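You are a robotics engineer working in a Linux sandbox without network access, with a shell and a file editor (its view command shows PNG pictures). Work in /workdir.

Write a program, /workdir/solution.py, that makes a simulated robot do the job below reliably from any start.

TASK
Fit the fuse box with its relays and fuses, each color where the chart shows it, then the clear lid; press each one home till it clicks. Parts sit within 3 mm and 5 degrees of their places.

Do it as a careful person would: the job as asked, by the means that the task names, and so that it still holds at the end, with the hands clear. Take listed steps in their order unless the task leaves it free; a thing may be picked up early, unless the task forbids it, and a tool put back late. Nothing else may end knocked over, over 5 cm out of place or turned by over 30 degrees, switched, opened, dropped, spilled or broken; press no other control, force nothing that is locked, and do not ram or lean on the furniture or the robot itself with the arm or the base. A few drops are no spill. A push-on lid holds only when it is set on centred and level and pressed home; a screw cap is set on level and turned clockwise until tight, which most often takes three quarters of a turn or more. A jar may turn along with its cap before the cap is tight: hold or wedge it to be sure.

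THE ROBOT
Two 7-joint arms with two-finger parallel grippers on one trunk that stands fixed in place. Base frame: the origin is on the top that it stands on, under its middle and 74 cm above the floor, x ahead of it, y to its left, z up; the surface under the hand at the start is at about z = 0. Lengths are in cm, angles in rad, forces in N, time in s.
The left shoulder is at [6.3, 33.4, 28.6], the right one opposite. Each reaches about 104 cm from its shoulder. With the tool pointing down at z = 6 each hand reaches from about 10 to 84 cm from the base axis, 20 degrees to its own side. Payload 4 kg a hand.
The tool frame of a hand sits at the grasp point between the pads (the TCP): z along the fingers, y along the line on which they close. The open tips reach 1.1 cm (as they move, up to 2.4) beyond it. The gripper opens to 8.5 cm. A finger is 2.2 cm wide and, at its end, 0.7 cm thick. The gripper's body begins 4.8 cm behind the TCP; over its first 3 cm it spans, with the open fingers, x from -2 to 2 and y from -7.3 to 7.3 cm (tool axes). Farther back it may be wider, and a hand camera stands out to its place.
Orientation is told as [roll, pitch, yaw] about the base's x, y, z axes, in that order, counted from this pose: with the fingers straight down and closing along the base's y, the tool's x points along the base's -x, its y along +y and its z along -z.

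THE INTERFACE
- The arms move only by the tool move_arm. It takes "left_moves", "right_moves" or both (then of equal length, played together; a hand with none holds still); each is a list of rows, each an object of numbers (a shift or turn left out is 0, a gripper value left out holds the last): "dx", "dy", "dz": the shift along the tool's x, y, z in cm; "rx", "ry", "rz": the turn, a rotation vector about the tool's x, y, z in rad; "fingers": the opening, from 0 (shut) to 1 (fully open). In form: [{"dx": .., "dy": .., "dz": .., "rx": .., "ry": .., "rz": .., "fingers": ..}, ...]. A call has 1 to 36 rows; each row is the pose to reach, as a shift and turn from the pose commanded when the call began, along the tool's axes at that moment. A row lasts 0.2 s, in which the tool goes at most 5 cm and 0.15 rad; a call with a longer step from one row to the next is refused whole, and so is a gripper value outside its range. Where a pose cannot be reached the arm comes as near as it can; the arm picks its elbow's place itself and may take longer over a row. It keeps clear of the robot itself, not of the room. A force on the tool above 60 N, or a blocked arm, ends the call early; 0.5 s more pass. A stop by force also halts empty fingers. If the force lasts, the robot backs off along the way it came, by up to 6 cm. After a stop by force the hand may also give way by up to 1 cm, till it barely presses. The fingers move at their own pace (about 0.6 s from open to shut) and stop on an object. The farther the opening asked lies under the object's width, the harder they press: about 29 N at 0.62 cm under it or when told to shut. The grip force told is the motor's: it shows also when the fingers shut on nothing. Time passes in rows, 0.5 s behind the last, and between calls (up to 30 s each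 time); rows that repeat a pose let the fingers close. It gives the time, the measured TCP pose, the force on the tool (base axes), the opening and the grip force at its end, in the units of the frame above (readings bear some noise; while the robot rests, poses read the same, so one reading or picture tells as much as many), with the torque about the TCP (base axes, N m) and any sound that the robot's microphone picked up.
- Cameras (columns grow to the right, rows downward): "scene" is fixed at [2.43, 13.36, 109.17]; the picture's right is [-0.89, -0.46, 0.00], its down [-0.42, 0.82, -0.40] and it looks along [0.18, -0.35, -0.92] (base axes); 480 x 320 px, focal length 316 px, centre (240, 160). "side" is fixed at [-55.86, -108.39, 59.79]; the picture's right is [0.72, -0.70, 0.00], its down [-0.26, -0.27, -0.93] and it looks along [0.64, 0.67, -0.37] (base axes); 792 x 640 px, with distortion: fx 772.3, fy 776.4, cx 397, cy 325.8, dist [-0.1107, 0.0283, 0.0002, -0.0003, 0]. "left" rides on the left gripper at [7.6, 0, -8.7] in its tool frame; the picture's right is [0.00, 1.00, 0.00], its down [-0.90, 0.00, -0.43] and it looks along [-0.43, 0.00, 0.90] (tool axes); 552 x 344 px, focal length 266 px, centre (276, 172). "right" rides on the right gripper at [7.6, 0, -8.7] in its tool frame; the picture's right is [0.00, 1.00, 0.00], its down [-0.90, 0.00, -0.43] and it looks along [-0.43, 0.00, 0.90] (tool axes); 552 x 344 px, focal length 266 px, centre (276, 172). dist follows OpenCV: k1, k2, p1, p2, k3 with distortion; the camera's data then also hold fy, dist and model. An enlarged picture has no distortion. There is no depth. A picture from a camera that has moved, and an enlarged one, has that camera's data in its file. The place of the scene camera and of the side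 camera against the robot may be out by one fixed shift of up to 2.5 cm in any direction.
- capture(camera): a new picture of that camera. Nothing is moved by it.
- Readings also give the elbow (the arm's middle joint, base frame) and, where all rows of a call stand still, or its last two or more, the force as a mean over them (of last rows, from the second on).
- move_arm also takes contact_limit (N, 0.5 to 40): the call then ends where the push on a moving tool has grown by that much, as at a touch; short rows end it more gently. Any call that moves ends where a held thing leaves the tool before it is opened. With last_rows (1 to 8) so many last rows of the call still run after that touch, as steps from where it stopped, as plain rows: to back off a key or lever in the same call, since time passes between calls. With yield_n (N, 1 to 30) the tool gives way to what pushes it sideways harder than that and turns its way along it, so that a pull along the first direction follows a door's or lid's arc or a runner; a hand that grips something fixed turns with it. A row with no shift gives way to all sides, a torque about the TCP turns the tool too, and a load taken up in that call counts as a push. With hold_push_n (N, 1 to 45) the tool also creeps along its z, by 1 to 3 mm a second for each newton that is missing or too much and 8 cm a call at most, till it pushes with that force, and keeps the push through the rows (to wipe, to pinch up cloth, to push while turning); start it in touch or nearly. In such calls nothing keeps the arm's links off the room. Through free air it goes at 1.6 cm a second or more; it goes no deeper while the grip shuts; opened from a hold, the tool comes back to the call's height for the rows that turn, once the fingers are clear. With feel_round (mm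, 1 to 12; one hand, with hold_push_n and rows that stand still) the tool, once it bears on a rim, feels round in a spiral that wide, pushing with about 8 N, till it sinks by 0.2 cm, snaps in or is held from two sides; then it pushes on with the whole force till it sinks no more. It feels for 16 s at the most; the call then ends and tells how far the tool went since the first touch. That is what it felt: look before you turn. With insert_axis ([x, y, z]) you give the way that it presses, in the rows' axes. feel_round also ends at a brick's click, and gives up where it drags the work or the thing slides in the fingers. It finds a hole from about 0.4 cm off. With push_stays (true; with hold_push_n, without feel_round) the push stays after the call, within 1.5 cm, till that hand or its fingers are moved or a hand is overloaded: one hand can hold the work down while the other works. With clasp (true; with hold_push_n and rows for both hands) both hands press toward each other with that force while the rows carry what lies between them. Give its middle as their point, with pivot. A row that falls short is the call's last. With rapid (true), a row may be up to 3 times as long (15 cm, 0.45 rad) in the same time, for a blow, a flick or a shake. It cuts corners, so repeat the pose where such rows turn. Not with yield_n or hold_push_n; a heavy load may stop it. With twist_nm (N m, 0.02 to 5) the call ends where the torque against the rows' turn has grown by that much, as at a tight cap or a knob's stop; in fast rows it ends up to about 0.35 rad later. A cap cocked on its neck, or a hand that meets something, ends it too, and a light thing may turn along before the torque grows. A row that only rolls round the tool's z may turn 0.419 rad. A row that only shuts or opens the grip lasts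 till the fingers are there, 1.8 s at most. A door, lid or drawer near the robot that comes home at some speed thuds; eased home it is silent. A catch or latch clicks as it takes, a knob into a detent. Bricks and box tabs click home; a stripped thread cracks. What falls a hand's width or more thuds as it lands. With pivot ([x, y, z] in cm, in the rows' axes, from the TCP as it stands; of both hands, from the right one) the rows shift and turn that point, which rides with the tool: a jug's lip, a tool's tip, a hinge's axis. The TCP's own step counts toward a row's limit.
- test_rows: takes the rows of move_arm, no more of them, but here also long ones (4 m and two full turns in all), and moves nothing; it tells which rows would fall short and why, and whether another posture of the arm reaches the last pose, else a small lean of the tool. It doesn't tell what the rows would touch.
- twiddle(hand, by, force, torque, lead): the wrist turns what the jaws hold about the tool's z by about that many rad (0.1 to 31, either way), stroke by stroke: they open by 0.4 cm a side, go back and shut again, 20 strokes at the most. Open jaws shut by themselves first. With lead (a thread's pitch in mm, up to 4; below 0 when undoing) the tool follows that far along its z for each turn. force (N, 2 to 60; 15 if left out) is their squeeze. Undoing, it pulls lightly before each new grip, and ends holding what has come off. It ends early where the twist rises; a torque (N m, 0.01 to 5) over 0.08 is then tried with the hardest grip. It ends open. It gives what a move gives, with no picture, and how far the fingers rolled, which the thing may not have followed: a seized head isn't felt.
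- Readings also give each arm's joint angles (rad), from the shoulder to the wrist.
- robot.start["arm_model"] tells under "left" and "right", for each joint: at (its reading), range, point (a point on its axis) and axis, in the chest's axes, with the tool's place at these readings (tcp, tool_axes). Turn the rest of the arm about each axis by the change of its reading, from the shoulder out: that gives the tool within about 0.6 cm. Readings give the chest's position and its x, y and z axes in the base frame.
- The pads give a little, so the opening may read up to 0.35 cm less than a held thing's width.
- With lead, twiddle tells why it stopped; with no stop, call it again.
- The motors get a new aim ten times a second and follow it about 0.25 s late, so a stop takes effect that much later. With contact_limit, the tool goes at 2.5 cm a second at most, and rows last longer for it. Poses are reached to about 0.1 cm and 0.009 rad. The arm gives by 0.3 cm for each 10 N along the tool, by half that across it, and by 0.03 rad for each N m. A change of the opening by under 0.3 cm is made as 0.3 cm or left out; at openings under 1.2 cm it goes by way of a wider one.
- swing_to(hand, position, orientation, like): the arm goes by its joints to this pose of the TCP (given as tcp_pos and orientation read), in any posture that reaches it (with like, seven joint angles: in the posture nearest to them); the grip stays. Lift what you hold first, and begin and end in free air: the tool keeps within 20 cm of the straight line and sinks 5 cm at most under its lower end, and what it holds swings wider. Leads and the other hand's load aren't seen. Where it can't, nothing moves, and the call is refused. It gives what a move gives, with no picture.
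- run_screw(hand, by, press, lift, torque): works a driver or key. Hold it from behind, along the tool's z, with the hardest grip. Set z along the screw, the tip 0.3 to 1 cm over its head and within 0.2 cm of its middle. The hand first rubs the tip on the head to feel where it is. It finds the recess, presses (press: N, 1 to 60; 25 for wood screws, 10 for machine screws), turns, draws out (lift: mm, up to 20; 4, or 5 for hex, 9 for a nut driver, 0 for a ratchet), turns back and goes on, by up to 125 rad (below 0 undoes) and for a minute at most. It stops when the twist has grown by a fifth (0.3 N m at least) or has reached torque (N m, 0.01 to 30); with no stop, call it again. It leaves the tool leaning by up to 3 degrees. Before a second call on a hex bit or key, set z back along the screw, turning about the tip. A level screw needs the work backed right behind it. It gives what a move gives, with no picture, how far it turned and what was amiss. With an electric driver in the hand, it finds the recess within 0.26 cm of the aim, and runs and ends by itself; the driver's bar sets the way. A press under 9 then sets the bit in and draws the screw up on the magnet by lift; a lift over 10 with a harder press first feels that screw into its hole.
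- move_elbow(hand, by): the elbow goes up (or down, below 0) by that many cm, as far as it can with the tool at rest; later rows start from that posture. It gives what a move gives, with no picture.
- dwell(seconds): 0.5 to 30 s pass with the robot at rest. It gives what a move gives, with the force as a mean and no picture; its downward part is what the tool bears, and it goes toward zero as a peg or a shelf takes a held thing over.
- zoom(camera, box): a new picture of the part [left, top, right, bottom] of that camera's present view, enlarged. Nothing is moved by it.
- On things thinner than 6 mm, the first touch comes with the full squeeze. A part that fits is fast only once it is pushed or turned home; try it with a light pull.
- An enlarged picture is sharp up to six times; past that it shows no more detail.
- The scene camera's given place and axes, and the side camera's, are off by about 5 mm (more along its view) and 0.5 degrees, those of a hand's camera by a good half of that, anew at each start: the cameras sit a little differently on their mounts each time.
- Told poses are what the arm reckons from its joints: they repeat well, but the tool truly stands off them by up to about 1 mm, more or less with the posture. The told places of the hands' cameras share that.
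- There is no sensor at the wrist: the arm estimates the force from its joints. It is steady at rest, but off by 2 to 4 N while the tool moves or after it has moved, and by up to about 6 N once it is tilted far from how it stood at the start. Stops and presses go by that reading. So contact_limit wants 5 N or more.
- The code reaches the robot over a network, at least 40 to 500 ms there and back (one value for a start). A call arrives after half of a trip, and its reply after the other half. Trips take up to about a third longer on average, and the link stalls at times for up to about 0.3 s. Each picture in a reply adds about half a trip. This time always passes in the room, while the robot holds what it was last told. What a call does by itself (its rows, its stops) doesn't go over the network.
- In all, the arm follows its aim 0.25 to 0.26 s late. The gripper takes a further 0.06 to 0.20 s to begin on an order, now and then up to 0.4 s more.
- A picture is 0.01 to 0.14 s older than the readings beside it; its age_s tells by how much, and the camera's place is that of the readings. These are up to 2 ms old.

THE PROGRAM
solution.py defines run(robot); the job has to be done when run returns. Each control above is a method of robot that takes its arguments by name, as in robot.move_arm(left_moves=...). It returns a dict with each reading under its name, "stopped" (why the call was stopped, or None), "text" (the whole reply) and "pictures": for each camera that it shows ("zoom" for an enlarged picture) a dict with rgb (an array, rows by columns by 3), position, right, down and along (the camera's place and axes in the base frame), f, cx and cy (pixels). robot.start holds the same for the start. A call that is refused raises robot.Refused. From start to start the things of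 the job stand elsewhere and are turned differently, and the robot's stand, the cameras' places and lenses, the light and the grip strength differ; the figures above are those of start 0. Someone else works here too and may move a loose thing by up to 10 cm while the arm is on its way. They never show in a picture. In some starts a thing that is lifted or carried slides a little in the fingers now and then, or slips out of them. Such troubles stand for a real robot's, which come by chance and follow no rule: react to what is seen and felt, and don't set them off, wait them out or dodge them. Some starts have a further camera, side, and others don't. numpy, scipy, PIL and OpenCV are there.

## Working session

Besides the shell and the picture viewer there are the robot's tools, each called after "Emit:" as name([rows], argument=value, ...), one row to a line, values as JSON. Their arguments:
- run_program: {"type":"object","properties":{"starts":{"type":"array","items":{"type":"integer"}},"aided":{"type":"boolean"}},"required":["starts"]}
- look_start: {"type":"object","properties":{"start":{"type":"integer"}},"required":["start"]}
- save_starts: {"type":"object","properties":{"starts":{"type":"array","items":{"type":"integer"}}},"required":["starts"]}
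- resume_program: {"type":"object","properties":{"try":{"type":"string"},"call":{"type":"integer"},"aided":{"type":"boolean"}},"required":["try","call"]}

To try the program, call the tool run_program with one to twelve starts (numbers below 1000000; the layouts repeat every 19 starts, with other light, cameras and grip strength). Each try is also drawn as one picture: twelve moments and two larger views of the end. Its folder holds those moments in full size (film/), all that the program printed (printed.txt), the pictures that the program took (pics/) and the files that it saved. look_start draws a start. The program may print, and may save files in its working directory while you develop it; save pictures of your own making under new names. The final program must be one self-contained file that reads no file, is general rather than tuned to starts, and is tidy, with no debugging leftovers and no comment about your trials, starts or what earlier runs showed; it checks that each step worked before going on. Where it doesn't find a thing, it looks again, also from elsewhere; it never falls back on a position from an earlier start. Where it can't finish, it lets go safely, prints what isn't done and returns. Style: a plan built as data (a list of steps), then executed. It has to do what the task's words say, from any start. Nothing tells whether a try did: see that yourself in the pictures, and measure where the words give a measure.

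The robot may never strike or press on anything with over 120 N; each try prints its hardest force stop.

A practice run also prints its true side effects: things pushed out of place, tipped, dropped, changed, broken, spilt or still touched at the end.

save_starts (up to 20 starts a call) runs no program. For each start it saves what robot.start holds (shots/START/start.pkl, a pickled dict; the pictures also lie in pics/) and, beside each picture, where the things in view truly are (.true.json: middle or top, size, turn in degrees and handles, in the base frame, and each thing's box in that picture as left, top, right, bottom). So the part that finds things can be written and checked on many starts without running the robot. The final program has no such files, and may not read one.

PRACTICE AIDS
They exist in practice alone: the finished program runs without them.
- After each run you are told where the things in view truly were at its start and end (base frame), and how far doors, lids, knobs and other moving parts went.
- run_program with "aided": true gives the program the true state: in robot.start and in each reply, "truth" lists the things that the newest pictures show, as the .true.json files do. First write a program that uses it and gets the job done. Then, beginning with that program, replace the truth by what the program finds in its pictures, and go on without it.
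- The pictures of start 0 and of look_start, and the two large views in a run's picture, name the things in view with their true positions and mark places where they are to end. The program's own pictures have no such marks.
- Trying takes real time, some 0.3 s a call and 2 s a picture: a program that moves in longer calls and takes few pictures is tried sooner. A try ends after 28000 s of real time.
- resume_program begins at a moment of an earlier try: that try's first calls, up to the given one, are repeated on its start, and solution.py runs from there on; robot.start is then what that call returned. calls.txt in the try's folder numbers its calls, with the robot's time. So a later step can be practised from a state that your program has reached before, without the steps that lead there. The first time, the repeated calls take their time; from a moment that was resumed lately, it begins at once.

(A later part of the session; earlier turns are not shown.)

```bash
cd /workdir && cat src/c_tparts.py
```

```text
# ---------------------------------------------------------------------------- parts in pictures

ON_WIDE_SIDE = turn("x", np.pi / 2)
ON_NARROW_SIDE = turn("x", np.pi / 2) @ turn("z", np.pi / 2)
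ON_HEAD = turn("x", np.pi)
PINS = np.array([(x, y, -RELAY.half[2] - RELAY.pins / 2) for x in (-0.85, 0.85) for y in (-0.65, 0.65)])
PIN_HALF = (0.32, 0.04, RELAY.pins / 2)
ROUNDING = 0.02
HUE_RANGES = {"red": (-25, 50), "blue": (110, 175), "green": (-175, -120),
              "yellow": (-100, -73), "orange": (-71, -30)}
PALEST = {"red": 0.32, "blue": 0.2, "green": 0.25}
BRASS = (-82, -59)


def resting(kind, attitude):
    """The pose of a thing that rests at the origin in an attitude."""
    extent = np.abs(attitude[2, :3]) @ kind.half
    return shift(z=extent + kind.pins * (attitude[2, 2] > 0.9)) @ attitude


def leaning(frame):
    return np.abs(frame[2, :3]).max() < 0.999


def grow(mask, pixels):
    """A mask widened, or narrowed if pixels is below zero."""
    size = 2 * max(1, int(round(abs(pixels)))) + 1
    change = cv2.dilate if pixels > 0 else cv2.erode
    return change(np.uint8(mask), cv2.getStructuringElement(cv2.MORPH_ELLIPSE, (size, size))) > 0


def family(colour):
    """Red and pink, and gray and white, are found alike and told apart afterwards."""
    return {"pink": "red", "white": "gray"}.get(colour, colour)


def colour_mask(picture, colour, glare=False):
    """The pixels that look like a thing of a colour's family; with glare, the paler ones as well."""
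    colour = family(colour)
    if colour in HUE_RANGES:
        mask = picture.hued(*HUE_RANGES[colour], PALEST.get(colour, VIVID) if glare else VIVID)
    else:
        mask = picture.plain & (picture.black == (colour == "black"))
    if glare and colour == "red":
        mask |= picture.clipped & (picture.tint[..., 1] > 0.27)
    return mask & ~picture.hidden


def shade(picture, colour, face, scale):
    """Which of two like colours the pixels of an upward face have.

    Gray is darker than the lit wood near it, and bluer than white.
    """
    if family(colour) == "red":
        return "pink" if np.median(picture.hue[face]) > 6 else "red"
    if family(colour) == "gray":
        away = cv2.distanceTransform(np.uint8(~face), cv2.DIST_L2, 3) / scale
        ground = picture.light[(away < 4) & picture.wood & ~picture.hidden]
        light = np.median(picture.light[face]) - max(np.percentile(ground, 90) if len(ground) > 20 else 0, 0.05)
        warmth = 0.21 - np.median(picture.tint[face] @ unit(-WOOD))
        return "white" if light + 4 * warmth > 0 else "gray"
    return colour


def face_colour(picture, colour, frame):
    """The colour of a resting thing's upward face; None if it is not of the colour's family."""
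    half = np.array(KIND_OF[colour].half)
    tops = carry(frame, corners(half))
    face = picture.cover(tops[tops[:, 2] > frame[2, 3]])
    scale = picture.scale(frame[:3, 3])
    face = grow(face, -0.15 * scale) & ~picture.hidden
    own = face & colour_mask(picture, colour, True)
    if own.sum() <= (0.55 if family(colour) == "gray" else 0.4) * face.sum():
        return None
    return shade(picture, colour, own, scale)


# A blob: its colour, where it lies and points, whether it is seen well enough to go by, and on plain wood.
Sighting = namedtuple("Sighting", "colour point yaw sound alone")
# For the blob of each kind: its least area, and the least and greatest half width.
BLOB_SIZES = {FUSE: (1.2, 0.35, 1.6), RELAY: (3.5, 0.8, 2.3), LID: (4.5, 0.45, 1.2)}


def sightings(picture, colour, covered, raised):
    """The blobs with the colour and size of a part or the lid's handle.

    covered marks the pixels to pass over, raised those where a thing would lie as high as the deck.
    """
    border = grow(np.pad(np.zeros(picture.shape), 1, constant_values=1), 2)[1:-1, 1:-1]
    found, cut = [], border | grow(picture.hidden | covered, 2)
    mask = grow(grow(colour_mask(picture, colour) & ~covered, -1), 1)
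    depth = cv2.distanceTransform(np.uint8(mask), cv2.DIST_L2, 5)
    count, labels, stats, middles = cv2.connectedComponentsWithStats(np.uint8(mask))
    kind = KIND_OF[colour]
    least, thinnest, thickest = BLOB_SIZES[kind]
    for i in range(1, count):
        high = raised[int(middles[i, 1]), int(middles[i, 0])]
        height = DECK * high + (kind.pins + 1.4 if kind is LID else 1.2 * kind.half[1])
        place = picture.onto(middles[i], height)
        scale = picture.scale(place)
        if not least < stats[i, cv2.CC_STAT_AREA] / scale ** 2 < 22 or np.linalg.norm(place) > 115:
            continue
        blob = labels == i
        thickness = depth[blob].max() / scale
        if not thinnest < thickness < thickest or (high and picture.focal / scale > 53):
            continue
        whole, inside = not cut[blob].any(), not border[blob].any()
        blob &= grow(depth > 0.6 * thickness * scale, 0.8 * thickness * scale)
        around = grow(blob, 1.4 * scale) & ~grow(blob, 0.8 * scale)
        points = picture.onto(np.argwhere(blob)[:, ::-1], height)
        sizes, axes = np.linalg.eigh(np.cov(points[:, :2].T))
        length, woody = np.sqrt(12 * sizes[1]), (picture.off_wood[around] < 0.16).mean()
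        if kind is LID:
            fits = sound = 5.4 < length < 7.8 and not cut[blob].any() and woody > 0.7
        else:
            fits = length < 5.5 and mask[around].mean() < 0.25 and (high or woody > 0.3)
            sound = whole or (inside and (high or colour != "gray"))
        if fits:
            yaw, alone = np.arctan2(axes[1, 1], axes[0, 1]), whole and woody > 0.85
            found.append(Sighting(shade(picture, colour, blob, scale), points.mean(0), yaw, sound, alone))
    return found


class Edges:
    """The edges in a picture, to which the edges of a block are fitted."""

    MIDDLES = np.array([p for p in itertools.product((-1, 0, 1), repeat=3) if np.count_nonzero(p) == 2])
    ENDS = MIDDLES[:, None] + np.array([[-1], [1]]) * (MIDDLES == 0)[:, None]

    def __init__(self, picture, point):
        self.picture, self.scale = picture, picture.scale(point)
        values = np.dstack([picture.light, 2 * picture.tint]).astype(np.float32)
        values = cv2.GaussianBlur(values, (0, 0), 0.015 * self.scale)
        slopes = (np.gradient(values, axis=1) + 1j * np.gradient(values, axis=0)) * self.scale
        doubled = (slopes ** 2).sum(2)
        size = int(0.06 * self.scale) * 2 + 3
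        doubled /= cv2.dilate(np.abs(doubled), np.ones((size, size))) + 0.6 ** 2
        doubled[grow(picture.hidden, 0.05 * self.scale)] = 0
        self.sharp, self.blurred = np.dstack([doubled.real, doubled.imag]).astype(np.float32), {}

    def score(self, frames, half, blur):
        """For each pose of a block, the share of its visible edges that lie on the picture's."""
        if blur not in self.blurred:
            self.blurred[blur] = cv2.GaussianBlur(self.sharp, (0, 0), blur * self.scale) * np.hypot(1, blur / 0.03)
        rotations, positions = frames[:, :3, :3], frames[:, None, :3, 3]
        eye = (self.picture.frame[:3, 3] - positions) @ rotations
        visible = (eye * self.MIDDLES > half).any(2)
        ends = (self.ENDS * np.subtract(half, ROUNDING)).reshape(-1, 3) @ rotations.transpose(0, 2, 1) + positions
        ends = self.picture.project(ends).reshape(-1, 2, 2).astype(np.float32)
        line = ends[:, 1] - ends[:, 0]
        pixels = ends[:, :1] + np.linspace(0.1, 0.9, 10, dtype=np.float32)[:, None] * line[:, None]
        seen = cv2.remap(self.blurred[blur], pixels.reshape(len(frames), -1, 2), None, cv2.INTER_LINEAR)
        seen = seen.reshape(-1, 10, 2).mean(1) @ (1, 1j)
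        line = line @ (1, 1j)
        along = -(seen * np.exp(-2j * np.angle(line))).real.reshape(visible.shape)
        lengths = np.abs(line).reshape(visible.shape) * visible
        return (along * lengths).sum(1) / lengths.sum(1)

    def best(self, frames, half, blur):
        scores = self.score(frames, half, blur)
        return frames[scores.argmax()], scores.max()

    def refine(self, frame, half, axes):
        """Shift a block across the third of some axes and turn it about that one till it fits best."""
        for step in (0.12, 0.06, 0.03, 0.012):
            moves = np.linalg.inv(axes) @ pose(position=frame[:3, 3])
            centre = axes @ pose(position=moves[:3, 3])
            steps = np.arange(-3, 4) * step
            frames = centre @ planar_grid(steps, steps / max(half)) @ np.linalg.inv(centre) @ frame
            frame, score = self.best(frames, half, max(step / 2, 0.02))
        return frame, score


def planar_grid(offsets, yaws):
    """Poses for all offsets along x and y with all yaws."""
    x, y, yaw = (values.ravel() for values in np.meshgrid(offsets, offsets, yaws))
    frames = np.tile(np.eye(4), (len(x), 1, 1))
    frames[:, :3, :3], frames[:, 0, 3], frames[:, 1, 3] = spin(UP, yaw), x, y
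    return frames


def blob_middle(picture, colour, point, reach):
    """The middle pixel of the blob of a colour that is nearest a point, if one is within reach."""
    scale = picture.scale(point)
    mask = grow(colour_mask(picture, colour, True), -0.15 * scale)
    _, _, stats, middles = cv2.connectedComponentsWithStats(np.uint8(mask))
    middles = middles[1:][stats[1:, cv2.CC_STAT_AREA] > 0.6 * scale ** 2]
    gaps = np.linalg.norm(middles - picture.project(point), axis=1) / scale
    return middles[gaps.argmin()] if (gaps < reach).any() else None


def pin_evidence(picture, frame):
    """How well a relay's pins explain the brass round it, from 0 to 1."""
    body = picture.cover_blocks([(frame, RELAY.half)], 0.08)
    pins = picture.cover_blocks([(frame @ shift(*pin), PIN_HALF) for pin in PINS], 0.03)
    near = picture.cover_blocks([(frame, RELAY.half)], RELAY.pins + 0.2) & ~picture.hidden
    brass = (picture.hued(*BRASS) | (picture.clipped & picture.plain & ~body)) & near
    scale = picture.scale(frame[:3, 3])
    brass = grow(grow(brass, -0.06 * scale), 0.06 * scale)
    wrong = (brass & ~pins & ~body).sum() + (pins & ~body & near & ~brass).sum()
    return 1 - wrong / (wrong + (brass & pins).sum() + 0.4 * scale ** 2)


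def evidence(picture, colour, frame):
    """What speaks for a pose besides its edges: a relay's pins, or that a fuse's colour ends with it."""
    kind = KIND_OF[colour]
    if kind is FUSE:
        inner, outer = (picture.cover_blocks([(frame, kind.half)], margin) for margin in (0.12, 0.35))
        return -0.6 * (colour_mask(picture, colour) & outer & ~inner).sum() / max((outer & ~inner).sum(), 1)
    return 0.4 * pin_evidence(picture, frame) if kind is RELAY else 0.0


def printed(picture, frame, end):
    """Whether one end (1 or -1) of a fuse bears its number; None if that end is not in view."""
    face = frame @ shift(z=end * FUSE.half[2])
    facing = end * unit(picture.frame[:3, 3] - face[:3, 3]) @ face[:3, 2]
    points = carry(face, spread(0.55, 0.38, 0.03))
    if facing < 0.3 or not picture.sample(~picture.hidden, points).all():
        return None
    brightness = picture.sample(cv2.GaussianBlur(np.log(picture.rgb.sum(2) + 9.0), (0, 0), 0.8), points)
    slopes = np.column_stack([points - points.mean(0), np.ones(len(points))])
    return bool((brightness - slopes @ np.linalg.lstsq(slopes, brightness, rcond=1e-6)[0]).std() > 0.07)


def measure(picture, colour, point, ground, known=None):
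    """The pose of a thing that rests near a point, how well it fits, and whether its top end is certain.

    A pose that is known from earlier pictures is preferred as long as it fits about as well.
    """
    kind, middle = KIND_OF[colour], blob_middle(picture, colour, point, 2.5)
    if middle is None:
        middle = picture.project(point + 0.4 * UP)
    edges = Edges(picture, point)
    grid = planar_grid(np.linspace(-0.8, 0.8, 9), np.linspace(0, np.pi, 32 if kind is LID else 24, endpoint=False))
    attitudes = [(np.eye(4), 0.0), (ON_WIDE_SIDE, 0.0), (ON_NARROW_SIDE, 0.03), (ON_HEAD, 0.03)]
    choices = []
    for attitude, doubt in attitudes[:{LID: 1, FUSE: 3, RELAY: 4}[kind]]:
        rest = shift(z=ground) @ resting(kind, attitude)
        frames = shift(*picture.onto(middle, rest[2, 3] + 0.4)[:2]) @ grid @ rest
        scores = edges.score(frames, kind.half, 0.12)
        for _ in range(3):
            start = frames[scores.argmax()]
            scores[np.abs(frames[:, :2] - start[:2]).max((1, 2)) < 0.45] = -1
            frame, fit = edges.refine(start, kind.half, np.eye(4))
            for twin in (frame, pose(turn("z", np.pi)[:3, :3] @ frame[:3, :3], frame[:3, 3])):
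                choices.append((fit - doubt + evidence(picture, colour, twin), fit, twin))
    if known is not None:
        frame, fit = edges.refine(known, kind.half, picture.frame if leaning(known) else np.eye(4))
        choices.append((fit + 0.06 + 0.15 * leaning(known) + evidence(picture, colour, frame), fit, frame))
    best, fit, frame = max(choices, key=lambda choice: choice[0])
    if kind is FUSE:
        top, bottom = printed(picture, frame, 1), printed(picture, frame, -1)
        if top is False or bottom:
            frame = frame @ turn("y", np.pi)
        return frame, fit, top is not None or bottom is not None
    rivals = [score for score, _, other in choices if other[:3, 2] @ frame[:3, 2] < 0.8]
    return frame, fit, max(rivals, default=-1) < best - 0.08


def levelled(frame):
    """The nearest pose in which one of the axes is upright."""
    up, rotation = np.abs(frame[2, :3]).argmax(), frame[:3, :3] * [[1], [1], [0]]
    rotation[:, up] = np.sign(frame[2, up]) * UP
    left, _, right = np.linalg.svd(rotation)
    return pose(left @ right, frame[:3, 3])


def anneal(frames, rate, steps, size, rng):
    """The pose of a thing of some size that rates best, found from many by ever smaller random steps."""
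    for step in steps:
        sixes = rng.normal(0, 0.55 * step, (2500 // len(frames), 6)) / np.repeat((1, size), 3)
        tries = frames[:, None] @ np.array([np.eye(4), *map(nudge, sixes)])
        scores = rate(tries.reshape(-1, 4, 4), 0.6 * step + 0.01).reshape(len(frames), -1)
        best = np.argsort(-scores.max(1))[:int(0.6 * len(frames)) + 1]
        frames = tries[best, scores[best].argmax(1)]
    return frames[0]


def carry_each(frames, points):
    return points @ frames[:, :3, :3].transpose(0, 2, 1) + frames[:, None, :3, 3]


def measure_freely(pictures, colour, point, taken, rng):
    """The pose of a thing that lies anyhow over a point, from pictures of several sides, and how well it fits.

    taken lists the blocks where it cannot be.  A level pose is preferred to a leaning one.
    """
    kind, half = KIND_OF[colour], np.array(KIND_OF[colour].half)
    views = [Edges(picture, point) for picture in pictures]
    masks = [colour_mask(picture, colour, True) + 0.5 * picture.hidden for picture in pictures]
    masks = [cv2.GaussianBlur(mask, (0, 0), 0.1 * view.scale) for mask, view in zip(masks, views)]

    def filled(points):
        gaps = np.min([block_distance(points.mean(1), block) for block in taken], 0)
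        shares = [picture.sample(mask, points).mean(1) for picture, mask in zip(pictures, masks)]
        return np.mean(shares, 0) - (gaps < 0.1)

    def rate(frames, blur):
        fits = np.mean([view.score(frames, half, blur) for view in views], 0)
        return fits + 0.5 * filled(carry_each(frames, corners(0.75 * half))), fits

    places = np.vstack([spread(3, 3, 0.25, z) for z in np.arange(0.5, 9, 0.25)]) + point * (1, 1, 0)
    votes = filled(places[:, None] + unit(Edges.MIDDLES) * half.mean())
    votes -= 0.02 * np.linalg.norm((places - point)[:, :2], axis=1)
    frames = np.array([pose(rotation, start) for start in (places[votes.argmax()], point)
                       for rotation in Rotation.from_quat(rng.normal(size=(100, 4))).as_matrix()])
    found = anneal(frames, lambda *args: rate(*args)[0], (0.25, 0.2, 0.15, 0.12, 0.09, 0.06, 0.04, 0.02), 1, rng)
    free = [found @ turn("x", quarter * np.pi / 2) for quarter in range(0, 4, 1 if kind is RELAY else 2)]
    choices = [(frame, 0.12) for frame in free] + [(levelled(frame), 0.05) for frame in free]
    choices += [(measure(picture, colour, point * (1, 1, 0) + (ground + 1) * UP, ground)[0], 0.0)
                for picture in pictures for ground in (0, DECK)]
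    scores, fits = rate(np.array([frame for frame, _ in choices]), 0.05)
    scores += [np.mean([evidence(picture, colour, frame) for picture in pictures]) - doubt
               for frame, doubt in choices]
    return choices[scores.argmax()][0], fits[scores.argmax()]


def measure_lid(pictures, point, box, rng):
    """The pose of a lid that lies near a point and may lean on the box, and how well it fits."""
    views = [Edges(picture, point) for picture in pictures]
    darks = [np.where(picture.hidden, 0.5, picture.black & (picture.vivid < 0.3)) for picture in pictures]
    tray, tray_half = shift(z=-LID.half[2] - LID.pins / 2), np.array([*LID_HALF, LID.pins / 2])
    bar = np.vstack([spread(3, 0.45, 0.75, z) for z in (-0.6, 0.6)])

    def rate(frames, blur):
        return np.mean([view.score(frames, LID.half, min(blur, 0.2)) + view.score(frames @ tray, tray_half, blur)
                        + view.picture.sample(dark, carry_each(frames, bar)).mean(1) - 1
                        for view, dark in zip(views, darks)], 0) / 2

    count = 30000
    leans = Rotation.from_rotvec(rng.normal(0, 0.25, (count, 3)) * rng.random((count, 1)) ** 0.3 * (1, 1, 0))
    frames = np.tile(np.eye(4), (count, 1, 1))
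    frames[:, :3, :3] = leans.as_matrix() @ spin(UP, rng.uniform(0, np.pi, count))
    frames[:, :2, 3] = point[:2] + rng.normal(0, 4.5, (count, 2))
    feet = carry_each(np.linalg.inv(box) @ frames @ tray, rim(*LID_HALF, 2.6, -LID.pins / 2))
    over_deck = (np.abs(feet[..., :2]) < np.add(BOX_HALF, 0.5)).all(2)
    frames[:, 2, 3] = (over_deck * (DECK + rng.uniform(-0.7, 2.6, (count, 1))) - feet[..., 2]).max(1)
    scores = np.concatenate([rate(some, 0.5) for some in np.split(frames, 10)])
    frame = anneal(frames[np.argsort(-scores)[:300]], rate, np.geomspace(0.9, 0.05, 12), 9, rng)
    fit, on_bench = rate(frame[None], 0.06)[0], resting(LID, np.eye(4))
    if frame[2, 3] < on_bench[2, 3] + 0.2:
        return planar(*frame[:2, 3], heading(frame)) @ on_bench, fit
    return frame @ shift(z=0.2), fit
```

```bash
cd /workdir && cat src/f_survey.py
```

```text
# ---------------------------------------------------------------------------- finding things

VIEW_DISTANCE = {FUSE: 23, RELAY: 23, LID: 32}


def from_above(outward):
    return 4 * (1 - outward[:, 2])


def commonest(looks):
    """The colour seen most often, and among equals the latest."""
    return max(looks[::-1], key=looks.count, default=None)


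class Survey:
    """Finds the box, the chart and the loose things, and keeps the workplace's record of them."""

    def __init__(self, place):
        self.place, self.rig = place, place.rig
        self.widths = {hand: {} for hand in HANDS}
        self.boxes, self.mirages = {}, []

    def first_views(self):
        """Pictures that need no knowledge of the bench: the scene, then the hands from high up."""
        yield self.place.photo("scene")
        for x, y in itertools.product((30, 55), (0, 25, -25)):
            try:
                yield self.place.photo(self.place.view(np.array([x, y, 0.0]), 52, from_above))
            except Trouble:
                continue

    def find_box_and_chart(self):
        pictures, box, chart = [], (None, 0.0), (None, 0.0)
        for picture in self.first_views():
            pictures.append(picture)
            box = max(box, find_box(picture, shift(45, 0), 45), key=lambda found: found[1])
            if box[1] > 0.6:
                chart = max((find_chart(p, box[0], 48, np.pi) for p in pictures), key=lambda found: found[1])
                if chart[1] > 0.4:
                    self.place.box, self.place.chart = box[0], chart[0]
                    self.place.fence_in(box[0], WORK_SPAN)
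                    return
        raise Trouble("the box or the chart is not to be seen")

    def marks(self, hand, picture, box, slack):
        """The marks that a picture shows whole."""
        marks = find_marks(picture, box, slack)
        return {i: mark for i, mark in marks.items() if abs(mark[1] - self.widths[hand].get(i, mark[1])) < 0.1}

    def calibrate(self, hand):
        """Learn where an arm reckons the box and how its camera sits, by turning the camera over the deck."""
        place, rig = self.place, self.rig
        leans = [(azimuth, tilt) for tilt in np.arange(0, 0.9, 0.1) for azimuth in np.arange(0, 6.2, np.pi / 6)]
        targets = [place.box @ shift(z=DECK) @ turn("z", azimuth) @ turn("y", tilt) @ shift(z=17) @ DOWN
                   @ turn("z", roll) for azimuth, tilt in leans for roll in (0, 1.5, 3)]
        place.reach(np.array(targets), np.repeat([8 * tilt for _, tilt in leans], 3), [hand])
        posture, pictures, box = rig.joints(hand), [], place.box
        for roll in np.array([2.2, 0, -2.2]) * (np.sign(posture[6]) or 1):
            posture[6] = roll
            if place.space(hand).clearance(posture)[0] > 0 and place.travel(hand, posture):
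                wide = place.photo(hand)
                if not self.boxes and not pictures:
                    rough = find_box(wide, box, 6)[0]
                    box = max(rough, rough @ turn("z", np.pi), key=lambda box: len(find_marks(wide, box, 1.0)))
                pictures.append(place.photo(hand, carry(box, (0, 0, DECK)), 11, wide))
        tool = rig.arms[hand].forward(posture)[0][0]
        for aside in (-5, 5):
            nearer, reached = rig.arms[hand].follow(tool @ shift(-2, aside, 8), posture)
            if reached[0] and place.space(hand).clearance(nearer)[0] > 0 and place.travel(hand, nearer[0]):
                pictures.append(place.photo(hand))
        for slack in (1.2, 0.4, 0.15):
            views = [(picture, find_marks(picture, box, slack)) for picture in pictures]
            if sum(len(marks) >= 6 for _, marks in views) < 2:
                raise Trouble("the print on the box is not to be made out")
            box, fix, misses = fit_box(views, box, np.eye(4), 1.0, 0.25)
            for picture in pictures:
                picture.frame = picture.told @ fix
        if np.median(misses) > 0.06:
            raise Trouble("the views of the box disagree")
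        self.widths[hand] = {i: np.median([marks[i][1] for _, marks in views if i in marks])
                             for i in {i for _, marks in views for i in marks}}
        place.box, self.boxes[hand], rig.fix[hand] = box, box, fix
        place.fence_in(box, WORK_SPAN)

    def locate_box(self, hand, socket):
        """The box as an arm reckons it in its present posture over a socket."""
        place, box = self.place, self.boxes.get(hand, self.place.box)
        wide = place.photo(hand)
        self.note(wide)
        picture = place.photo(hand, carry(box, (0.6 * socket.x, 0.6 * socket.y, DECK)), 8, wide)
        picture.hidden |= picture.cover_blocks(place.fitted_blocks(), 0.15)
        marks = self.marks(hand, picture, box, 0.35)
        if len(marks) < 3:
            return box
        fitted, _, misses = fit_box([(picture, marks)], box, self.rig.fix[hand], 0.1, 1e-4)
        return fitted if np.median(misses) < 0.06 else box

    def align_scene(self):
        """Shift the scene camera so that it shows the box where the hands found it."""
        place, rig = self.place, self.rig
        wide = place.photo("scene")
        picture = place.photo("scene", carry(place.box, (0, 0, DECK)), 16, wide)
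        seen, score = find_box(picture, place.box, 5)
        if score > 0.5:
            picture.frame = shift(*(place.box - seen)[:3, 3]) @ picture.frame
            rig.fix["scene"] = np.linalg.inv(picture.told) @ picture.frame
            marks = find_marks(picture, place.box, 0.8)
            if len(marks) >= 8:
                rig.fix["scene"] = fit_box([(picture, marks)], place.box, rig.fix["scene"], 1e-3, 1.5)[1]

    def read_chart(self):
        """The colour for each socket, looking at the least read fields until two views agree on each."""
        place, tried, looks = self.place, [], [[] for _ in SOCKETS]
        fields = np.array([chart_field(socket).mean(0) for socket in SOCKETS])
        facing = unit((place.chart @ CHART_FACE)[:3, :3] @ (0, 0.5, 1))
        for _ in range(6):
            agreed = np.array([seen.count(commonest(seen)) for seen in looks])
            if agreed.min() > 1:
                break
            point = carry(place.chart, fields[agreed == agreed.min()].mean(0)) + 4.5 * facing
            picture = place.photo(self.fresh_view(point, 38, tried, lambda outward: 6 * (1 - outward @ facing)))
            chart, score = find_chart(picture, place.chart, 12, 0.3)
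            if score > 0.45:
                place.chart = chart
                for seen, colour in zip(looks, chart_colours(picture, chart)):
                    seen += [colour] * bool(colour)
        if not all(looks):
            raise Trouble("the chart is not to be read")
        return list(map(commonest, looks))

    def deceptive(self, thing):
        """Whether a thing is seen where the box's print and bolts or the lid's sheen may look like one."""
        place = self.place
        gap = min(block_distance(thing.position, block) for block in place.box_blocks() + place.lid_blocks())
        return place.on_box(thing.position) or (family(thing.colour) == "gray" and gap < 0.8)

    def sight(self, picture, missing):
        """The things that a picture shows, and for each whether it is seen well enough to go by.

        A missing colour is also sought at the chart's foot, on the lid and among the fitted parts.
        """
        place, seen = self.place, {}
        usual = picture.cover_blocks(place.chart_blocks() + place.fitted_blocks(), 0.6)
        for colour in (*HUE_RANGES, "gray", "black"):
            sought, covered, raised = colour == family(missing), usual, picture.deck
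            if sought:
                panel = place.chart @ CHART_FACE, (19, 10.8, 0)
                covered = picture.cover_blocks([panel] + place.fitted_blocks(colour), 0.3)
                raised = raised | picture.cover_blocks([(frame @ shift(z=half[2]), (*half[:2], 0))
                                                        for frame, half in place.lid_blocks()])
            for name, point, yaw, sound, alone in sightings(picture, colour, covered, raised):
                if place.in_work_area(point, alone):
                    seen[Thing(name, planar(*point[:2], yaw, point[2]), sought=sought)] = sound
        return seen

    def note(self, picture, missing=None):
        """Bring the record of the loose things up to date with a picture."""
        place, seen = self.place, self.sight(picture, missing)
        bare = picture.wood & ~picture.hidden
        for thing in list(place.loose):
            level = {other: picture.onto(picture.project(other.position), thing.position[2])
                     for other in seen if family(other.colour) == family(thing.colour)}
            gaps = {other: np.linalg.norm(point - thing.position) for other, point in level.items()}
            nearest = min(gaps, key=gaps.get, default=None)
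            if nearest is None or gaps[nearest] > 1.8 + thing.kind.pins:
                if picture.sample(bare, thing.position + spread(0.8, 0.8, 0.8)).all():
                    place.loose.remove(thing)
            elif seen.pop(nearest) and (not thing.measured or gaps[nearest] > 1.6):
                thing.frame, thing.measured = nearest.frame, False
        for thing in filter(seen.get, seen):
            thing.dubious = any(colour == family(thing.colour) and apart(frame, thing.frame) < 2.5
                                for colour, frame in self.mirages)
            place.loose.append(thing)
        place.loose = [thing for thing in place.loose if thing.looks or thing.sought or not self.deceptive(thing)]

    def spots(self, near):
        """Places to look at all over the bench, beginning with a point."""
        spots = filter(self.place.in_work_area, spread(37.5, 50, 25) + (42.5, 0, 0))
        return [near * (1, 1, 0)] + sorted(spots, key=lambda spot: np.linalg.norm(spot - near))

    def overlook(self, near, missing=None):
        """Go over the whole bench with the scene camera, the arms out of its way."""
        place = self.place
        for hand in HANDS:
            place.park(hand)
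        wide = place.photo("scene")
        for spot in self.spots(near):
            if wide.sample(np.ones(wide.shape), spot + rim(8, 8, 16)).any():
                self.note(place.photo("scene", spot, 19, wide), missing)

    def search(self, done, near, missing=None):
        """Look over the bench, beginning near a point, until done() holds; tells whether it does."""
        place = self.place
        self.overlook(near, missing)
        for distance, spot in itertools.product((42, 30), self.spots(near)):
            if done():
                return True
            with suppress(Trouble):
                self.note(place.photo(place.view(spot, distance, from_above)), missing)
        return done()

    def dismiss(self, thing, reason):
        """Give up looking at a thing; what is sighted there again counts as dubious."""
        self.mirages.append((family(thing.colour), thing.frame))
        thing.measured, thing.dubious = False, True
        if thing in self.place.loose and self.deceptive(thing):
            self.place.loose.remove(thing)
        raise Trouble(f"the {thing} {reason}")

    def record(self, thing, frame, colours):
        """Enter a thing's measured pose, and the colours that its upward face showed."""
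        if any(apart(frame, other) < 2 * half[1] - 0.1 for other, half in self.place.fitted_blocks(thing.colour)):
            thing.frame = frame
            self.dismiss(thing, "is a fitted one")
        thing.looks += filter(None, colours)
        thing.colour = commonest(thing.looks)
        thing.frame, thing.measured, thing.dubious = frame, True, False
        self.place.loose = [other for other in self.place.loose if other is thing
                            or np.linalg.norm(other.position - thing.position) > 1.2]

    def measure(self, hand, thing):
        """Measure a thing from where a hand is; gives the fit (0 if unseen) and whether its top end is certain."""
        place = self.place
        wide = place.photo(hand)
        before, known = thing.frame, thing.measured
        self.note(wide, thing.colour if thing.sought and not known else None)
        if thing not in place.loose:
            self.dismiss(thing, "is not where it was")
        picture = place.photo(hand, thing.position, 2.2 + max(thing.kind.half), wide)
        ground = thing.bottom if thing.measured else DECK * (thing.position[2] > DECK + thing.kind.pins)
        guess = before if thing.measured else None
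        frame, fit, certain = measure(picture, thing.colour, thing.position, ground, guess)
        colour = face_colour(picture, thing.colour, frame) if fit > 0.3 else None
        if colour is None and not (known and fit > 0.4 and apart(frame, before) < 0.4):
            return 0.0, False
        if known and apart(frame, before) < 1.5:
            twins = [np.eye(4), turn("z", np.pi)] + [turn("x", np.pi), turn("y", np.pi)] * (not certain)
            frame = max((frame @ twin for twin in twins), key=lambda twin: (twin * before)[:3, :3].sum())
        self.record(thing, frame, [colour])
        return fit, certain

    def fresh_view(self, point, distance, tried, cost=from_above, without=None):
        """Aim a hand camera at a point from a side that is not yet among those tried; gives that hand."""
        def with_repeats(outward):
            return cost(outward) + sum(4 * (outward @ other > 0.9) for other in tried)

        hand = self.place.view(point, distance, with_repeats, 1.2, without)
        tried.append(unit(carry(self.rig.tool(hand), CAMERA[:3, 3]) - point))
        return hand

    def look_round(self, thing):
        """Measure a thing that may lean or lie on something, by pictures from three sides."""
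        place, tried, pictures = self.place, [], []
        point = np.append(thing.position[:2], max(thing.position[2], 3.5))
        for _ in range(3):
            hand = self.fresh_view(point, VIEW_DISTANCE[thing.kind], tried, without=thing)
            pictures.append(place.photo(hand, point, 17 if thing.kind is LID else 5.5, place.photo(hand)))
        if thing.kind is LID:
            frame, fit = measure_lid(pictures, thing.position, place.box, place.rng)
        else:
            taken = place.box_blocks()[:1] + place.fitted_blocks()
            frame, fit = measure_freely(pictures, thing.colour, thing.position, taken, place.rng)
        colours = [face_colour(picture, thing.colour, frame) for picture in pictures]
        if fit < 0.35 or not any(colours):
            self.dismiss(thing, "is not to be made out")
        self.record(thing, frame, colours)

    def inspect(self, thing):
        """Look closely at a thing, from several sides if need be, until its pose is known."""
        def end_on(outward):
            axis = thing.frame[:3, 2 if thing.measured else 0]
            return from_above(outward) + 12 * np.maximum(0, 0.55 - np.abs(outward @ axis)) * (thing.kind is FUSE)

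        def look():
            hand = self.fresh_view(thing.position, VIEW_DISTANCE[thing.kind], tried, end_on, thing)
            return self.measure(hand, thing)

        tried = []
        fit, certain = look()
        if fit < 0.55 or thing.mishaps > 1 or thing in self.place.strays():
            self.look_round(thing)
            certain = thing.kind is not FUSE or thing in self.place.strays()
        while not certain and len(tried) < 4:
            _, certain = look()

    def check_fitted(self, colours):
        """Count a fitted part as loose if all views show its place empty, or a colour that is wanting elsewhere."""
        def shown(thing):
            top = carry(thing.frame, spread(*thing.kind.half[:2], 0.1, thing.kind.half[2]))
            empty = picture.sample(picture.black & ~picture.hidden, top).mean() > 0.6
            return face_colour(picture, thing.colour, thing.frame) or (None if empty else thing.colour)

        place, tried, doubted = self.place, [], dict.fromkeys(self.place.fitted)
        middle = carry(place.box, (0, 0, DECK))
        while doubted and len(tried) < 3:
            hand = self.fresh_view(middle + UP, 28, tried)
            picture = place.photo(hand, middle, 12, place.photo(hand))
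            seen = {socket: shown(place.fitted[socket]) for socket in doubted}
            doubted = {socket: colour for socket, colour in seen.items() if colour != colours[socket]}
        wanting = {colours[socket] for socket in SOCKETS if socket in doubted or socket not in place.fitted}
        for socket, colour in doubted.items():
            if colour is None or colour in wanting:
                place.loose.append(Thing(colours[socket], place.fitted.pop(socket).frame, sought=True))
```

```bash
cd /workdir && cat src/h_work.py src/a_head.py; ls dev; cat dev/hooks.py; cat ld.py
```

```text
# ---------------------------------------------------------------------------- handling

class Worker:
    """Carries out moves: takes a thing, and sets it down or presses it home."""

    def __init__(self, survey):
        self.survey, self.place, self.rig = survey, survey.place, survey.rig
        self.way_out = None

    def carry_out(self, thing, move, socket=None):
        self.take(thing, move)
        self.carry_to(move.put)
        if self.place.on_box(move.goal[:3, 3]):
            self.set_in(socket, move.goal)
        else:
            self.set_down(move.goal)

    def go_in(self, hand, tool, kind):
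        """Come from the stand-off to just above a pose, and note the way back."""
        high, _, raised, _ = approach(tool, kind)
        self.way_out = hand, [raised, high]
        if self.rig.lower(hand, raised, 0.5, 10) > 0.3:
            raise Trouble(f"the {hand} hand met something on its way down")

    def back_out(self):
        """Leave the bench or the box by the way that the hand came."""
        if self.way_out:
            (hand, path), self.way_out = self.way_out, None
            if self.rig.tool(hand)[2, 3] > path[0][2, 3]:
                path = path[1:]
            self.rig.glide(hand, path)

    def take(self, thing, move):
        """Go to a thing, look once more, grip it and lift it."""
        rig, hand, grasp, planned = self.rig, move.hand, move.grasp, thing.frame
        rig.grip(hand, grasp.opening)
        if not self.place.travel(hand, move.take):
            raise Trouble(f"the {hand} arm finds no way to the {thing}")
        colour = thing.colour
        if not self.survey.measure(hand, thing)[0]:
            thing.measured = False
            raise Trouble(f"the {thing} is not to be made out")
        change = difference(planned, thing.frame)
        if np.linalg.norm(change[:3]) > 0.8 or np.linalg.norm(change[3:]) > 0.15 or colour != thing.colour:
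            raise Trouble(f"the {thing} is not as it was")
        tool = thing.frame @ np.linalg.inv(planned) @ grasp.tool
        self.go_in(hand, tool, thing.kind)
        thing.measured = False
        if rig.lower(hand, tool, 0.4, 8) > 0.3:
            raise Trouble(f"the fingers met something above the {thing}")
        miss = difference(rig.tool(hand), tool)
        opening = rig.grip(hand, 0)
        if not -0.45 < opening - grasp.width < 0.45:
            rig.grip(hand, grasp.opening)
            raise Trouble(f"the fingers did not close on the {thing}")
        self.place.load = Load(hand, thing, grasp._replace(held=shift(miss[0], 0, miss[2]) @ grasp.held), opening)
        self.place.loose.remove(thing)
        self.back_out()

    def slipped(self):
        load = self.place.load
        return load is not None and self.rig.opening(load.hand) < load.opening - 0.45

    def check_load(self):
        if self.slipped():
            raise Trouble(f"the {self.place.load.thing} slipped out of the fingers")

    def carry_to(self, posture):
        hand, thing, _, _ = self.place.load
        self.check_load()
        if not self.place.travel(hand, posture):
            raise Trouble(f"the {hand} arm finds no way with the {thing}")
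        self.check_load()

    def let_go(self, frame):
        """Open the fingers and record the thing as resting at a pose."""
        hand, thing, grasp, opening = self.place.load
        self.rig.grip(hand, max(opening, grasp.width) + RELEASE_GAP)
        self.place.load, thing.frame, thing.measured = None, frame, not leaning(thing.frame)
        thing.moves += 1
        self.place.loose.append(thing)

    def set_down(self, goal):
        """Lower the held thing onto a spot of the bench, if that is still free."""
        hand, thing, grasp, _ = self.place.load
        self.survey.note(self.place.photo(hand))
        tool = goal @ np.linalg.inv(grasp.held)
        if self.place.space(hand).room_for_hand(tool[None])[0] < -0.1:
            raise Trouble(f"the spot for the {thing} is no longer free")
        self.go_in(hand, tool, thing.kind)
        self.rig.lower(hand, shift(z=-0.4) @ tool, 0.12, 5, 0.65)
        self.check_load()
        self.let_go(goal)
        self.back_out()

    def give_up(self):
        """As a last resort, lower the held thing where it is till it rests, let go and rise."""
        hand = self.place.load.hand
        start = self.rig.tool(hand)
        self.rig.lower(hand, shift(z=-0.4 - self.place.carried().bottom) @ start, 0.4, 5)
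        self.let_go(self.place.carried().frame)
        self.rig.glide(hand, [shift(z=3) @ start])

    def set_in(self, socket, goal):
        """Feel the held thing into its socket and push it home till it clicks."""
        rig, place = self.rig, self.place
        hand, thing, grasp, _ = place.load
        home = self.survey.locate_box(hand, socket) @ np.linalg.inv(place.box) @ goal
        if place.strays():
            raise Trouble("something loose lies on the box")
        tool = home @ np.linalg.inv(grasp.held)
        sink = DECK - Thing(thing.colour, home, True).bottom
        self.go_in(hand, tool, thing.kind)
        rig.clicked = False
        proud = rig.lower(hand, tool, 0.12, 6, sink + 0.3)
        if proud > sink + 0.8:
            raise Trouble(f"the {thing} met something above its socket")
        if proud > sink - 0.3:
            rig.feel_in(hand, 24)
            proud = rig.tool(hand)[2, 3] - tool[2, 3]
        self.check_load()
        if not rig.clicked and (proud > sink - 0.3 or apart(rig.tool(hand), tool) > 0.7):
            raise Trouble(f"the {thing} did not go into its socket")
        rig.push(hand, thing.kind.push)
        self.way_out = hand, approach(rig.tool(hand), thing.kind)[[2, 0]]
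        self.let_go(goal)
        if not rig.clicked:
            self.press(hand, thing, home)
        place.loose.remove(thing)
        place.fitted[socket] = thing
        self.back_out()

    def press(self, hand, thing, home):
        """Press a thing that stands in its socket home with the shut finger tips, easing off between pushes."""
        rig = self.rig
        tool = pose(rig.tool(hand)[:3, :3], carry(home, (0, 0, thing.kind.half[2]))) @ shift(z=-finger_reach(0))
        above = shift(z=2.2) @ tool
        self.way_out = hand, [above, shift(z=STAND_OFF) @ tool]
        rig.glide(hand, [above])
        rig.grip(hand, 0)
        for force in (20, 26, 32, 38):
            rig.lower(hand, shift(z=-0.2) @ tool, 0.15, 6, 1.5)
            rig.push(hand, force)
            proud = rig.tool(hand)[2, 3] - tool[2, 3]
            rig.glide(hand, [above])
            if rig.clicked:
                return
        thing.frame = shift(z=proud) @ thing.frame
        raise Trouble(f"the {thing} did not click home")
"""Fit a fuse box with its relays and fuses as its chart shows, then close it with its lid.

The parts lie on their sides.  Each is taken with a slanted hand, stood upright on the
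bench, taken again from above, set into its socket and pressed home.  Lengths are in cm,
angles in rad, forces in N; a pose is a 4 x 4 matrix in the base frame.
"""
import heapq
import itertools
from collections import Counter, namedtuple
from contextlib import suppress
from dataclasses import dataclass, field
from functools import partial

import cv2
import numpy as np
from scipy.optimize import least_squares
from scipy.spatial.transform import Rotation

HANDS = ("left", "right")
UP = np.array([0.0, 0.0, 1.0])

# A part's frame lies in the middle of its body, x along its wide side, z toward its printed top.
# half: half sizes of the body; pins: their length below it; seat: height of the middle when home;
# grip: how far below its top the finger tips go; push: the force that takes it home.
# The lid's body is its handle, with the tray as pins.
Kind = namedtuple("Kind", "name half pins seat grip push")
DECK = 4.0
FUSE = Kind("fuse", (0.85, 0.7, 1.45), 0.0, DECK + 0.25, 1.25, 20)
RELAY = Kind("relay", (1.5, 1.2, 1.275), 1.05, DECK + 1.3, 1.8, 22)
LID = Kind("lid", (3.25, 0.68, 0.85), 4.1, DECK + 4.25, 1.35, 34)
LID_HALF = (10.8, 7.8)
KIND_OF = {"red": FUSE, "pink": FUSE, "yellow": FUSE, "green": FUSE, "blue": FUSE,
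           "orange": RELAY, "gray": RELAY, "white": RELAY, "black": LID}

# The box's frame lies on the bench under its middle, x along the rows, y toward the relays.
Socket = namedtuple("Socket", "kind x y")
SOCKETS = ([Socket(RELAY, 4.8 * i - 7.2, 4.7) for i in range(4)]
           + [Socket(FUSE, 3.6 * i - 7.2, y) for y in (0.0, -4.4) for i in range(5)])
LID_SOCKET = Socket(LID, 0.0, 0.0)
BOX_HALF = (10.6, 7.6)
OUTLINE = (3.24, 2.68)
LABEL_DROP = {RELAY: 2.0, FUSE: 1.45}
LABEL_HEIGHT = 0.63

# The chart's face, and the drawing of the box on it.
CHART_HALF = (21.0, 15.0)
CHART_ROWS = {4.7: 7.95, 0.0: 0.7, -4.4: -6.3}
CHART_SCALE = 1.8


class Trouble(Exception):
    """A step did not go as meant; the job looks again and goes on from what it then sees."""


# ---------------------------------------------------------------------------- poses

def pose(rotation=np.eye(3), position=(0.0, 0.0, 0.0)):
    result = np.eye(4)
    result[:3, :3], result[:3, 3] = rotation, position
    return result


def shift(x=0.0, y=0.0, z=0.0):
    return pose(position=(x, y, z))


def turn(axis, angle):
    i, j = {"x": (1, 2), "y": (2, 0), "z": (0, 1)}[axis]
    result = np.eye(4)
    result[i, i] = result[j, j] = np.cos(angle)
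    result[j, i], result[i, j] = np.sin(angle), -np.sin(angle)
    return result


def planar(x, y, yaw, z=0.0):
    return shift(x, y, z) @ turn("z", yaw)


def nudge(six):
    """The pose of a shift and a rotation vector."""
    return pose(Rotation.from_rotvec(six[3:]).as_matrix(), six[:3])


def difference(start, end):
    """The shift and rotation vector that lead from one pose to another, in the first one's axes."""
    step = np.linalg.inv(start) @ end
    return np.concatenate([step[:3, 3], Rotation.from_matrix(step[:3, :3]).as_rotvec()])


def carry(frame, points):
    return np.asarray(points, float) @ frame[:3, :3].T + frame[:3, 3]


def corners(half):
    return np.array(list(itertools.product((-1, 1), repeat=3))) * half


def heading(frame):
    return np.arctan2(frame[1, 0], frame[0, 0])


def apart(first, second):
    """The distance over the bench between two poses."""
    return np.linalg.norm(first[:2, 3] - second[:2, 3])


def wrap(angle):
    return (angle + np.pi) % (2 * np.pi) - np.pi


def unit(vectors):
    return vectors / np.linalg.norm(vectors, axis=-1, keepdims=True)


DOWN = turn("y", np.pi)
CHART_FACE = shift(0, -9.75, 0.6) @ turn("x", np.pi / 3) @ shift(y=CHART_HALF[1])
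base.py
c1.pkl
c2.pkl
collect.py
e1.py
e2.py
e3.py
exp1.py
hooks.py
kin.py
p1.py
p2.py
p3.py
puts.pkl
r1.py
r2.py
r3.py
r4.py
r5.py
r6.py
rf_13_0_0a.pkl
rf_13_10_0b.pkl
x.py
import pickle, time, sys, types, traceback, builtins
LOG=open('log.txt','w'); T0=time.time(); RIG=[None]; CALLS=[0]
np.set_printoptions(precision=2,suppress=True,linewidth=250)
def log(*a):
    builtins.print(f"[{CALLS[0]} {RIG[0].readings['time_s'] if RIG[0] else 0:.0f}s {time.time()-T0:.0f}r]",*a,file=LOG,flush=True)
def print(*a):
    e=sys.exc_info()[1]
    if e is not None and not isinstance(e,Trouble): log('EXC',traceback.format_exc())
    log('PRINT',*a)
    if str(a[0]).startswith(('Not fit','All parts')): builtins.print(*a)
def dump(name,p,**kw):
    d=dict(shot=dict(rgb=p.rgb,right=p.told[:3,0],down=p.told[:3,1],along=p.told[:3,2],position=p.told[:3,3],f=p.focal,cx=p.centre[0]+.5,cy=p.centre[1]+.5),fix=np.linalg.inv(p.told)@p.frame,hidden=np.packbits(p.hidden),bench=p.bench,truth=getattr(RIG[0],'truth',None),**kw)
    pickle.dump(d,open(f'{name}{CALLS[0]:04d}.pkl','wb'))
def true_frame(t):
    k=KIND_OF['black' if 'lid' in t['name'] else t['name'].split()[0]]
    if k is LID: return planar(*t['centre'][:2],np.radians(t['yaw']),t['centre'][2]+2.05)
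    return shift(*t['centre'])@turn('z',np.radians(t['yaw']))@turn('x',np.radians(t['tilt']))@shift(z=k.pins/2)
def terr(frame):
    c=[t for t in getattr(RIG[0],'truth',None) or [] if t['name'].split()[-1] in ('fuse','relay','lid')]
    if not c: return ''
    t=min(c,key=lambda t:np.linalg.norm(true_frame(t)[:3,3]-frame[:3,3])); T=true_frame(t)
    return f"| true {t['name']} d={(frame-T)[:3,3]} zz={frame[:3,2]@T[:3,2]:.3f} xx={frame[:3,0]@T[:3,0]:.3f} tilt={t['tilt']}"
def register():
    m=types.ModuleType(__name__); m.__dict__.update(globals()); sys.modules[__name__]=m
def checkpoint(job):
    rig=job.rig; r,rig.robot=rig.robot,None; rd=rig.readings; rig.readings={k:v for k,v in rd.items() if k not in('pictures','truth')}
    pickle.dump((CALLS[0],job),open(f'state{CALLS[0]:04d}.pkl','wb')); rig.robot,rig.readings=r,rd
def restore(f,robot):
    register(); CALLS[0],job=pickle.load(open(f,'rb')); job.rig.robot=robot; RIG[0]=job.rig; JOB[0]=job; return job
def hook(cls,name):
    old=getattr(cls,name)
    def deco(f):
        setattr(cls,name,lambda self,*a,**k:f(lambda:old(self,*a,**k),self,*a,**k))
    return deco
JOB=[None]
@hook(Job,'__init__')
def _(old,self,robot): old(); RIG[0]=self.rig; JOB[0]=self; register()
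@hook(Rig,'call')
def _(old,self,control,**a):
    try: r=old()
    except Trouble as e: log('  refused',control,str(e)[-60:]); raise
    CALLS[0]+=1
    if time.time()-T0>7000: log('TIMEOUT'); raise SystemError('dev timeout')
    if 'truth' in r: self.truth=r['truth']
    if r.get('heard'): log('  heard',r['heard'])
    if r['stopped'] and 'changed by as much' not in r['stopped'] and 'sank and bears' not in r['stopped']: log('  stopped',r['stopped'][:150])
    return r
@hook(Rig,'lower')
def _(old,self,hand,tool,step,force,*a):
    n=CALLS[0]; h=old()
    if force!=10 or h>.15 or CALLS[0]>n+1: log(f'  lower {force} h={h:.2f} calls={CALLS[0]-n}')
    return h
@hook(Rig,'grip')
def _(old,self,hand,o):
    w=old()
    if o==0: log('  grip',w)
    return w
@hook(Rig,'check')
def _(old,self,hand,aim,reply):
    try: old()
    except Trouble: log('  MISS',hand,difference(aim,self.tool(hand)),self.tool(hand)[:3,3],self.joints(hand),reply[hand+'_contact_force'],[l for l in reply['text'].split('\n') if 'reach' in l]); raise
def _push(old,self,hand,force):
    T=self.tool(hand); old(); log('  push/feel',force,'went',difference(T,self.tool(hand))[:3],'z',round(self.tool(hand)[2,3],2),'w',self.opening(hand),self.clicked,self.readings[hand+'_contact_force'],(self.readings['stopped'] or '-')[29:60])
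hook(Rig,'push')(_push); hook(Rig,'feel_in')(_push)
@hook(Job,'attempt')
def _(old,self,step):
    log('STEP',step.name); checkpoint(self); return old()
@hook(Job,'read_chart')
def _(old,self): old(); log(list(self.colours.values())[1:],self.place.chart[:2,3],np.degrees(heading(self.place.chart)))
@hook(Survey,'calibrate')
def _(old,self,h): old(); log(h,self.place.box[:2,3],np.degrees(heading(self.place.box)),100*difference(np.eye(4),self.rig.fix[h]))
@hook(Survey,'note')
def _(old,self,p,*a):
    before={t:(t.frame,t.measured) for t in self.place.loose}; old()
    new=[t for t in self.place.loose if t not in before]; gone=[t for t in before if t not in self.place.loose]
    moved=[t for t in self.place.loose if t in before and before[t][1] and not t.measured]
    f=lambda ts:[(t.colour,*t.position.round(1).tolist()) for t in ts]
    if new or gone or moved: log('  note',*a,'new',f(new),'gone',f(gone),'moved',f(moved))
    if (new or gone or moved) and (self.place.fitted or self.place.load): dump('note',p,box=self.place.box,chart=self.place.chart,fitted=[(t.colour,t.frame) for t in self.place.fitted.values()])
_measure=measure
QUIET=[False]
_free=measure_freely
def measure_freely(ps,colour,point,taken,rng):
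    QUIET[0]=True
    try: r=_free(ps,colour,point,taken,rng)
    finally: QUIET[0]=False
    log(f'  FREE {colour} fit={r[1]:.2f}',r[0][:3,3],r[0][2,:3],terr(r[0]))
    for i,p in enumerate(ps): dump(f'free{CALLS[0]:04d}_{i}',p,colour=colour,point=point,taken=taken,box=JOB[0].place.box)
    return r
def measure(p,colour,point,ground,known=None):
    r=_measure(p,colour,point,ground,known)
    if QUIET[0]: return r
    log(f'  measure {colour} fit={r[1]:.2f} certain={r[2]}',r[0] is not None and terr(r[0]))
    if r[1]<.42 or (r[0] is not None and ' zz=1.000' not in terr(r[0]) and ' zz=0.99' not in terr(r[0]) and terr(r[0])): dump('meas',p,colour=colour,point=point,ground=ground,known=known)
    return r
_face=face_colour
def face_colour(p,colour,frame):
    c=_face(p,colour,frame)
    if c!=colour: log('  COLOUR',colour,'->',c); dump('face',p,colour=colour,frame=frame)
    return c
@hook(Survey,'locate_box')
def _(old,self,hand,so):
    b=old(); B=self.boxes.get(hand,self.place.box); log('  box',(b-B)[:2,3],round(np.degrees(wrap(heading(b)-heading(B))),2),'same' if b is B else '',terr(self.rig.tool(hand)@self.place.load.grasp.held)); return b
@hook(Worker,'carry_out')
def _(old,self,t,m,so=None):
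    log('MOVE',t,t.position,m.hand,'->',m.goal[:3,3],'up' if m.goal[2,2]>.9 else 'side',f'cost {m.cost:.1f} slant {np.arccos(-m.grasp.tool[2,2].clip(-1,1)):.2f} w {m.grasp.width}'); old()
_lid=measure_lid
def measure_lid(ps,point,box,rng):
    r=_lid(ps,point,box,rng)
    log(f'  LID fit={r[1]:.2f}',r[0][:3,3],r[0][2,:3],carry(r[0],(0,0,-2.05)),[(t['centre'],t['tilt']) for t in getattr(RIG[0],'truth',[]) if 'lid' in t['name']])
    for i,p in enumerate(ps): dump(f'lid{CALLS[0]:04d}_{i}',p,point=point,box=box)
    return r
import pickle,time,json,glob,os,sys
for f in sorted(glob.glob('/workdir/src/*.py')): exec(compile(open(f).read(),f,'exec'))
from mont import mont
np.set_printoptions(precision=3,suppress=True,linewidth=170)
def L(f): return list(pickle.load(open(f,'rb'))['pictures'].values())[0]
def xyz(T): return np.array([*T[:2,3],np.degrees(heading(T))]).round(1)
def truth(s,name): return [t for t in json.load(open(f'/workdir/shots/{s}/pics/000_scene.true.json'))['things'] if name in t['name']]
def PK(f):
    d=pickle.load(open(f,'rb')); p=Picture(d['shot'],d['fix'],d['bench'])
    p.hidden=np.unpackbits(d['hidden'])[:p.shape[0]*p.shape[1]].reshape(p.shape)>0
    return p,d
def show(ims,cols,out='pics/a.png',sc=1):
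    o=mont([np.ascontiguousarray(i[:,:,::-1]) for i in ims],cols)
    cv2.imwrite('/workdir/'+out,cv2.resize(o,None,fx=sc,fy=sc,interpolation=cv2.INTER_AREA if sc<1 else cv2.INTER_CUBIC))
def draw(im,p,frame,half,col=(0,255,255)):
    c=p.project(carry(frame,corners(half)))
    for a in range(8):
        for b in (1,2,4):
            if not a&b: cv2.line(im,tuple(np.rint(np.clip(c[a],-999,1999)*16).astype(int)),tuple(np.rint(np.clip(c[a|b],-999,1999)*16).astype(int)),col,1,cv2.LINE_AA,4)
```

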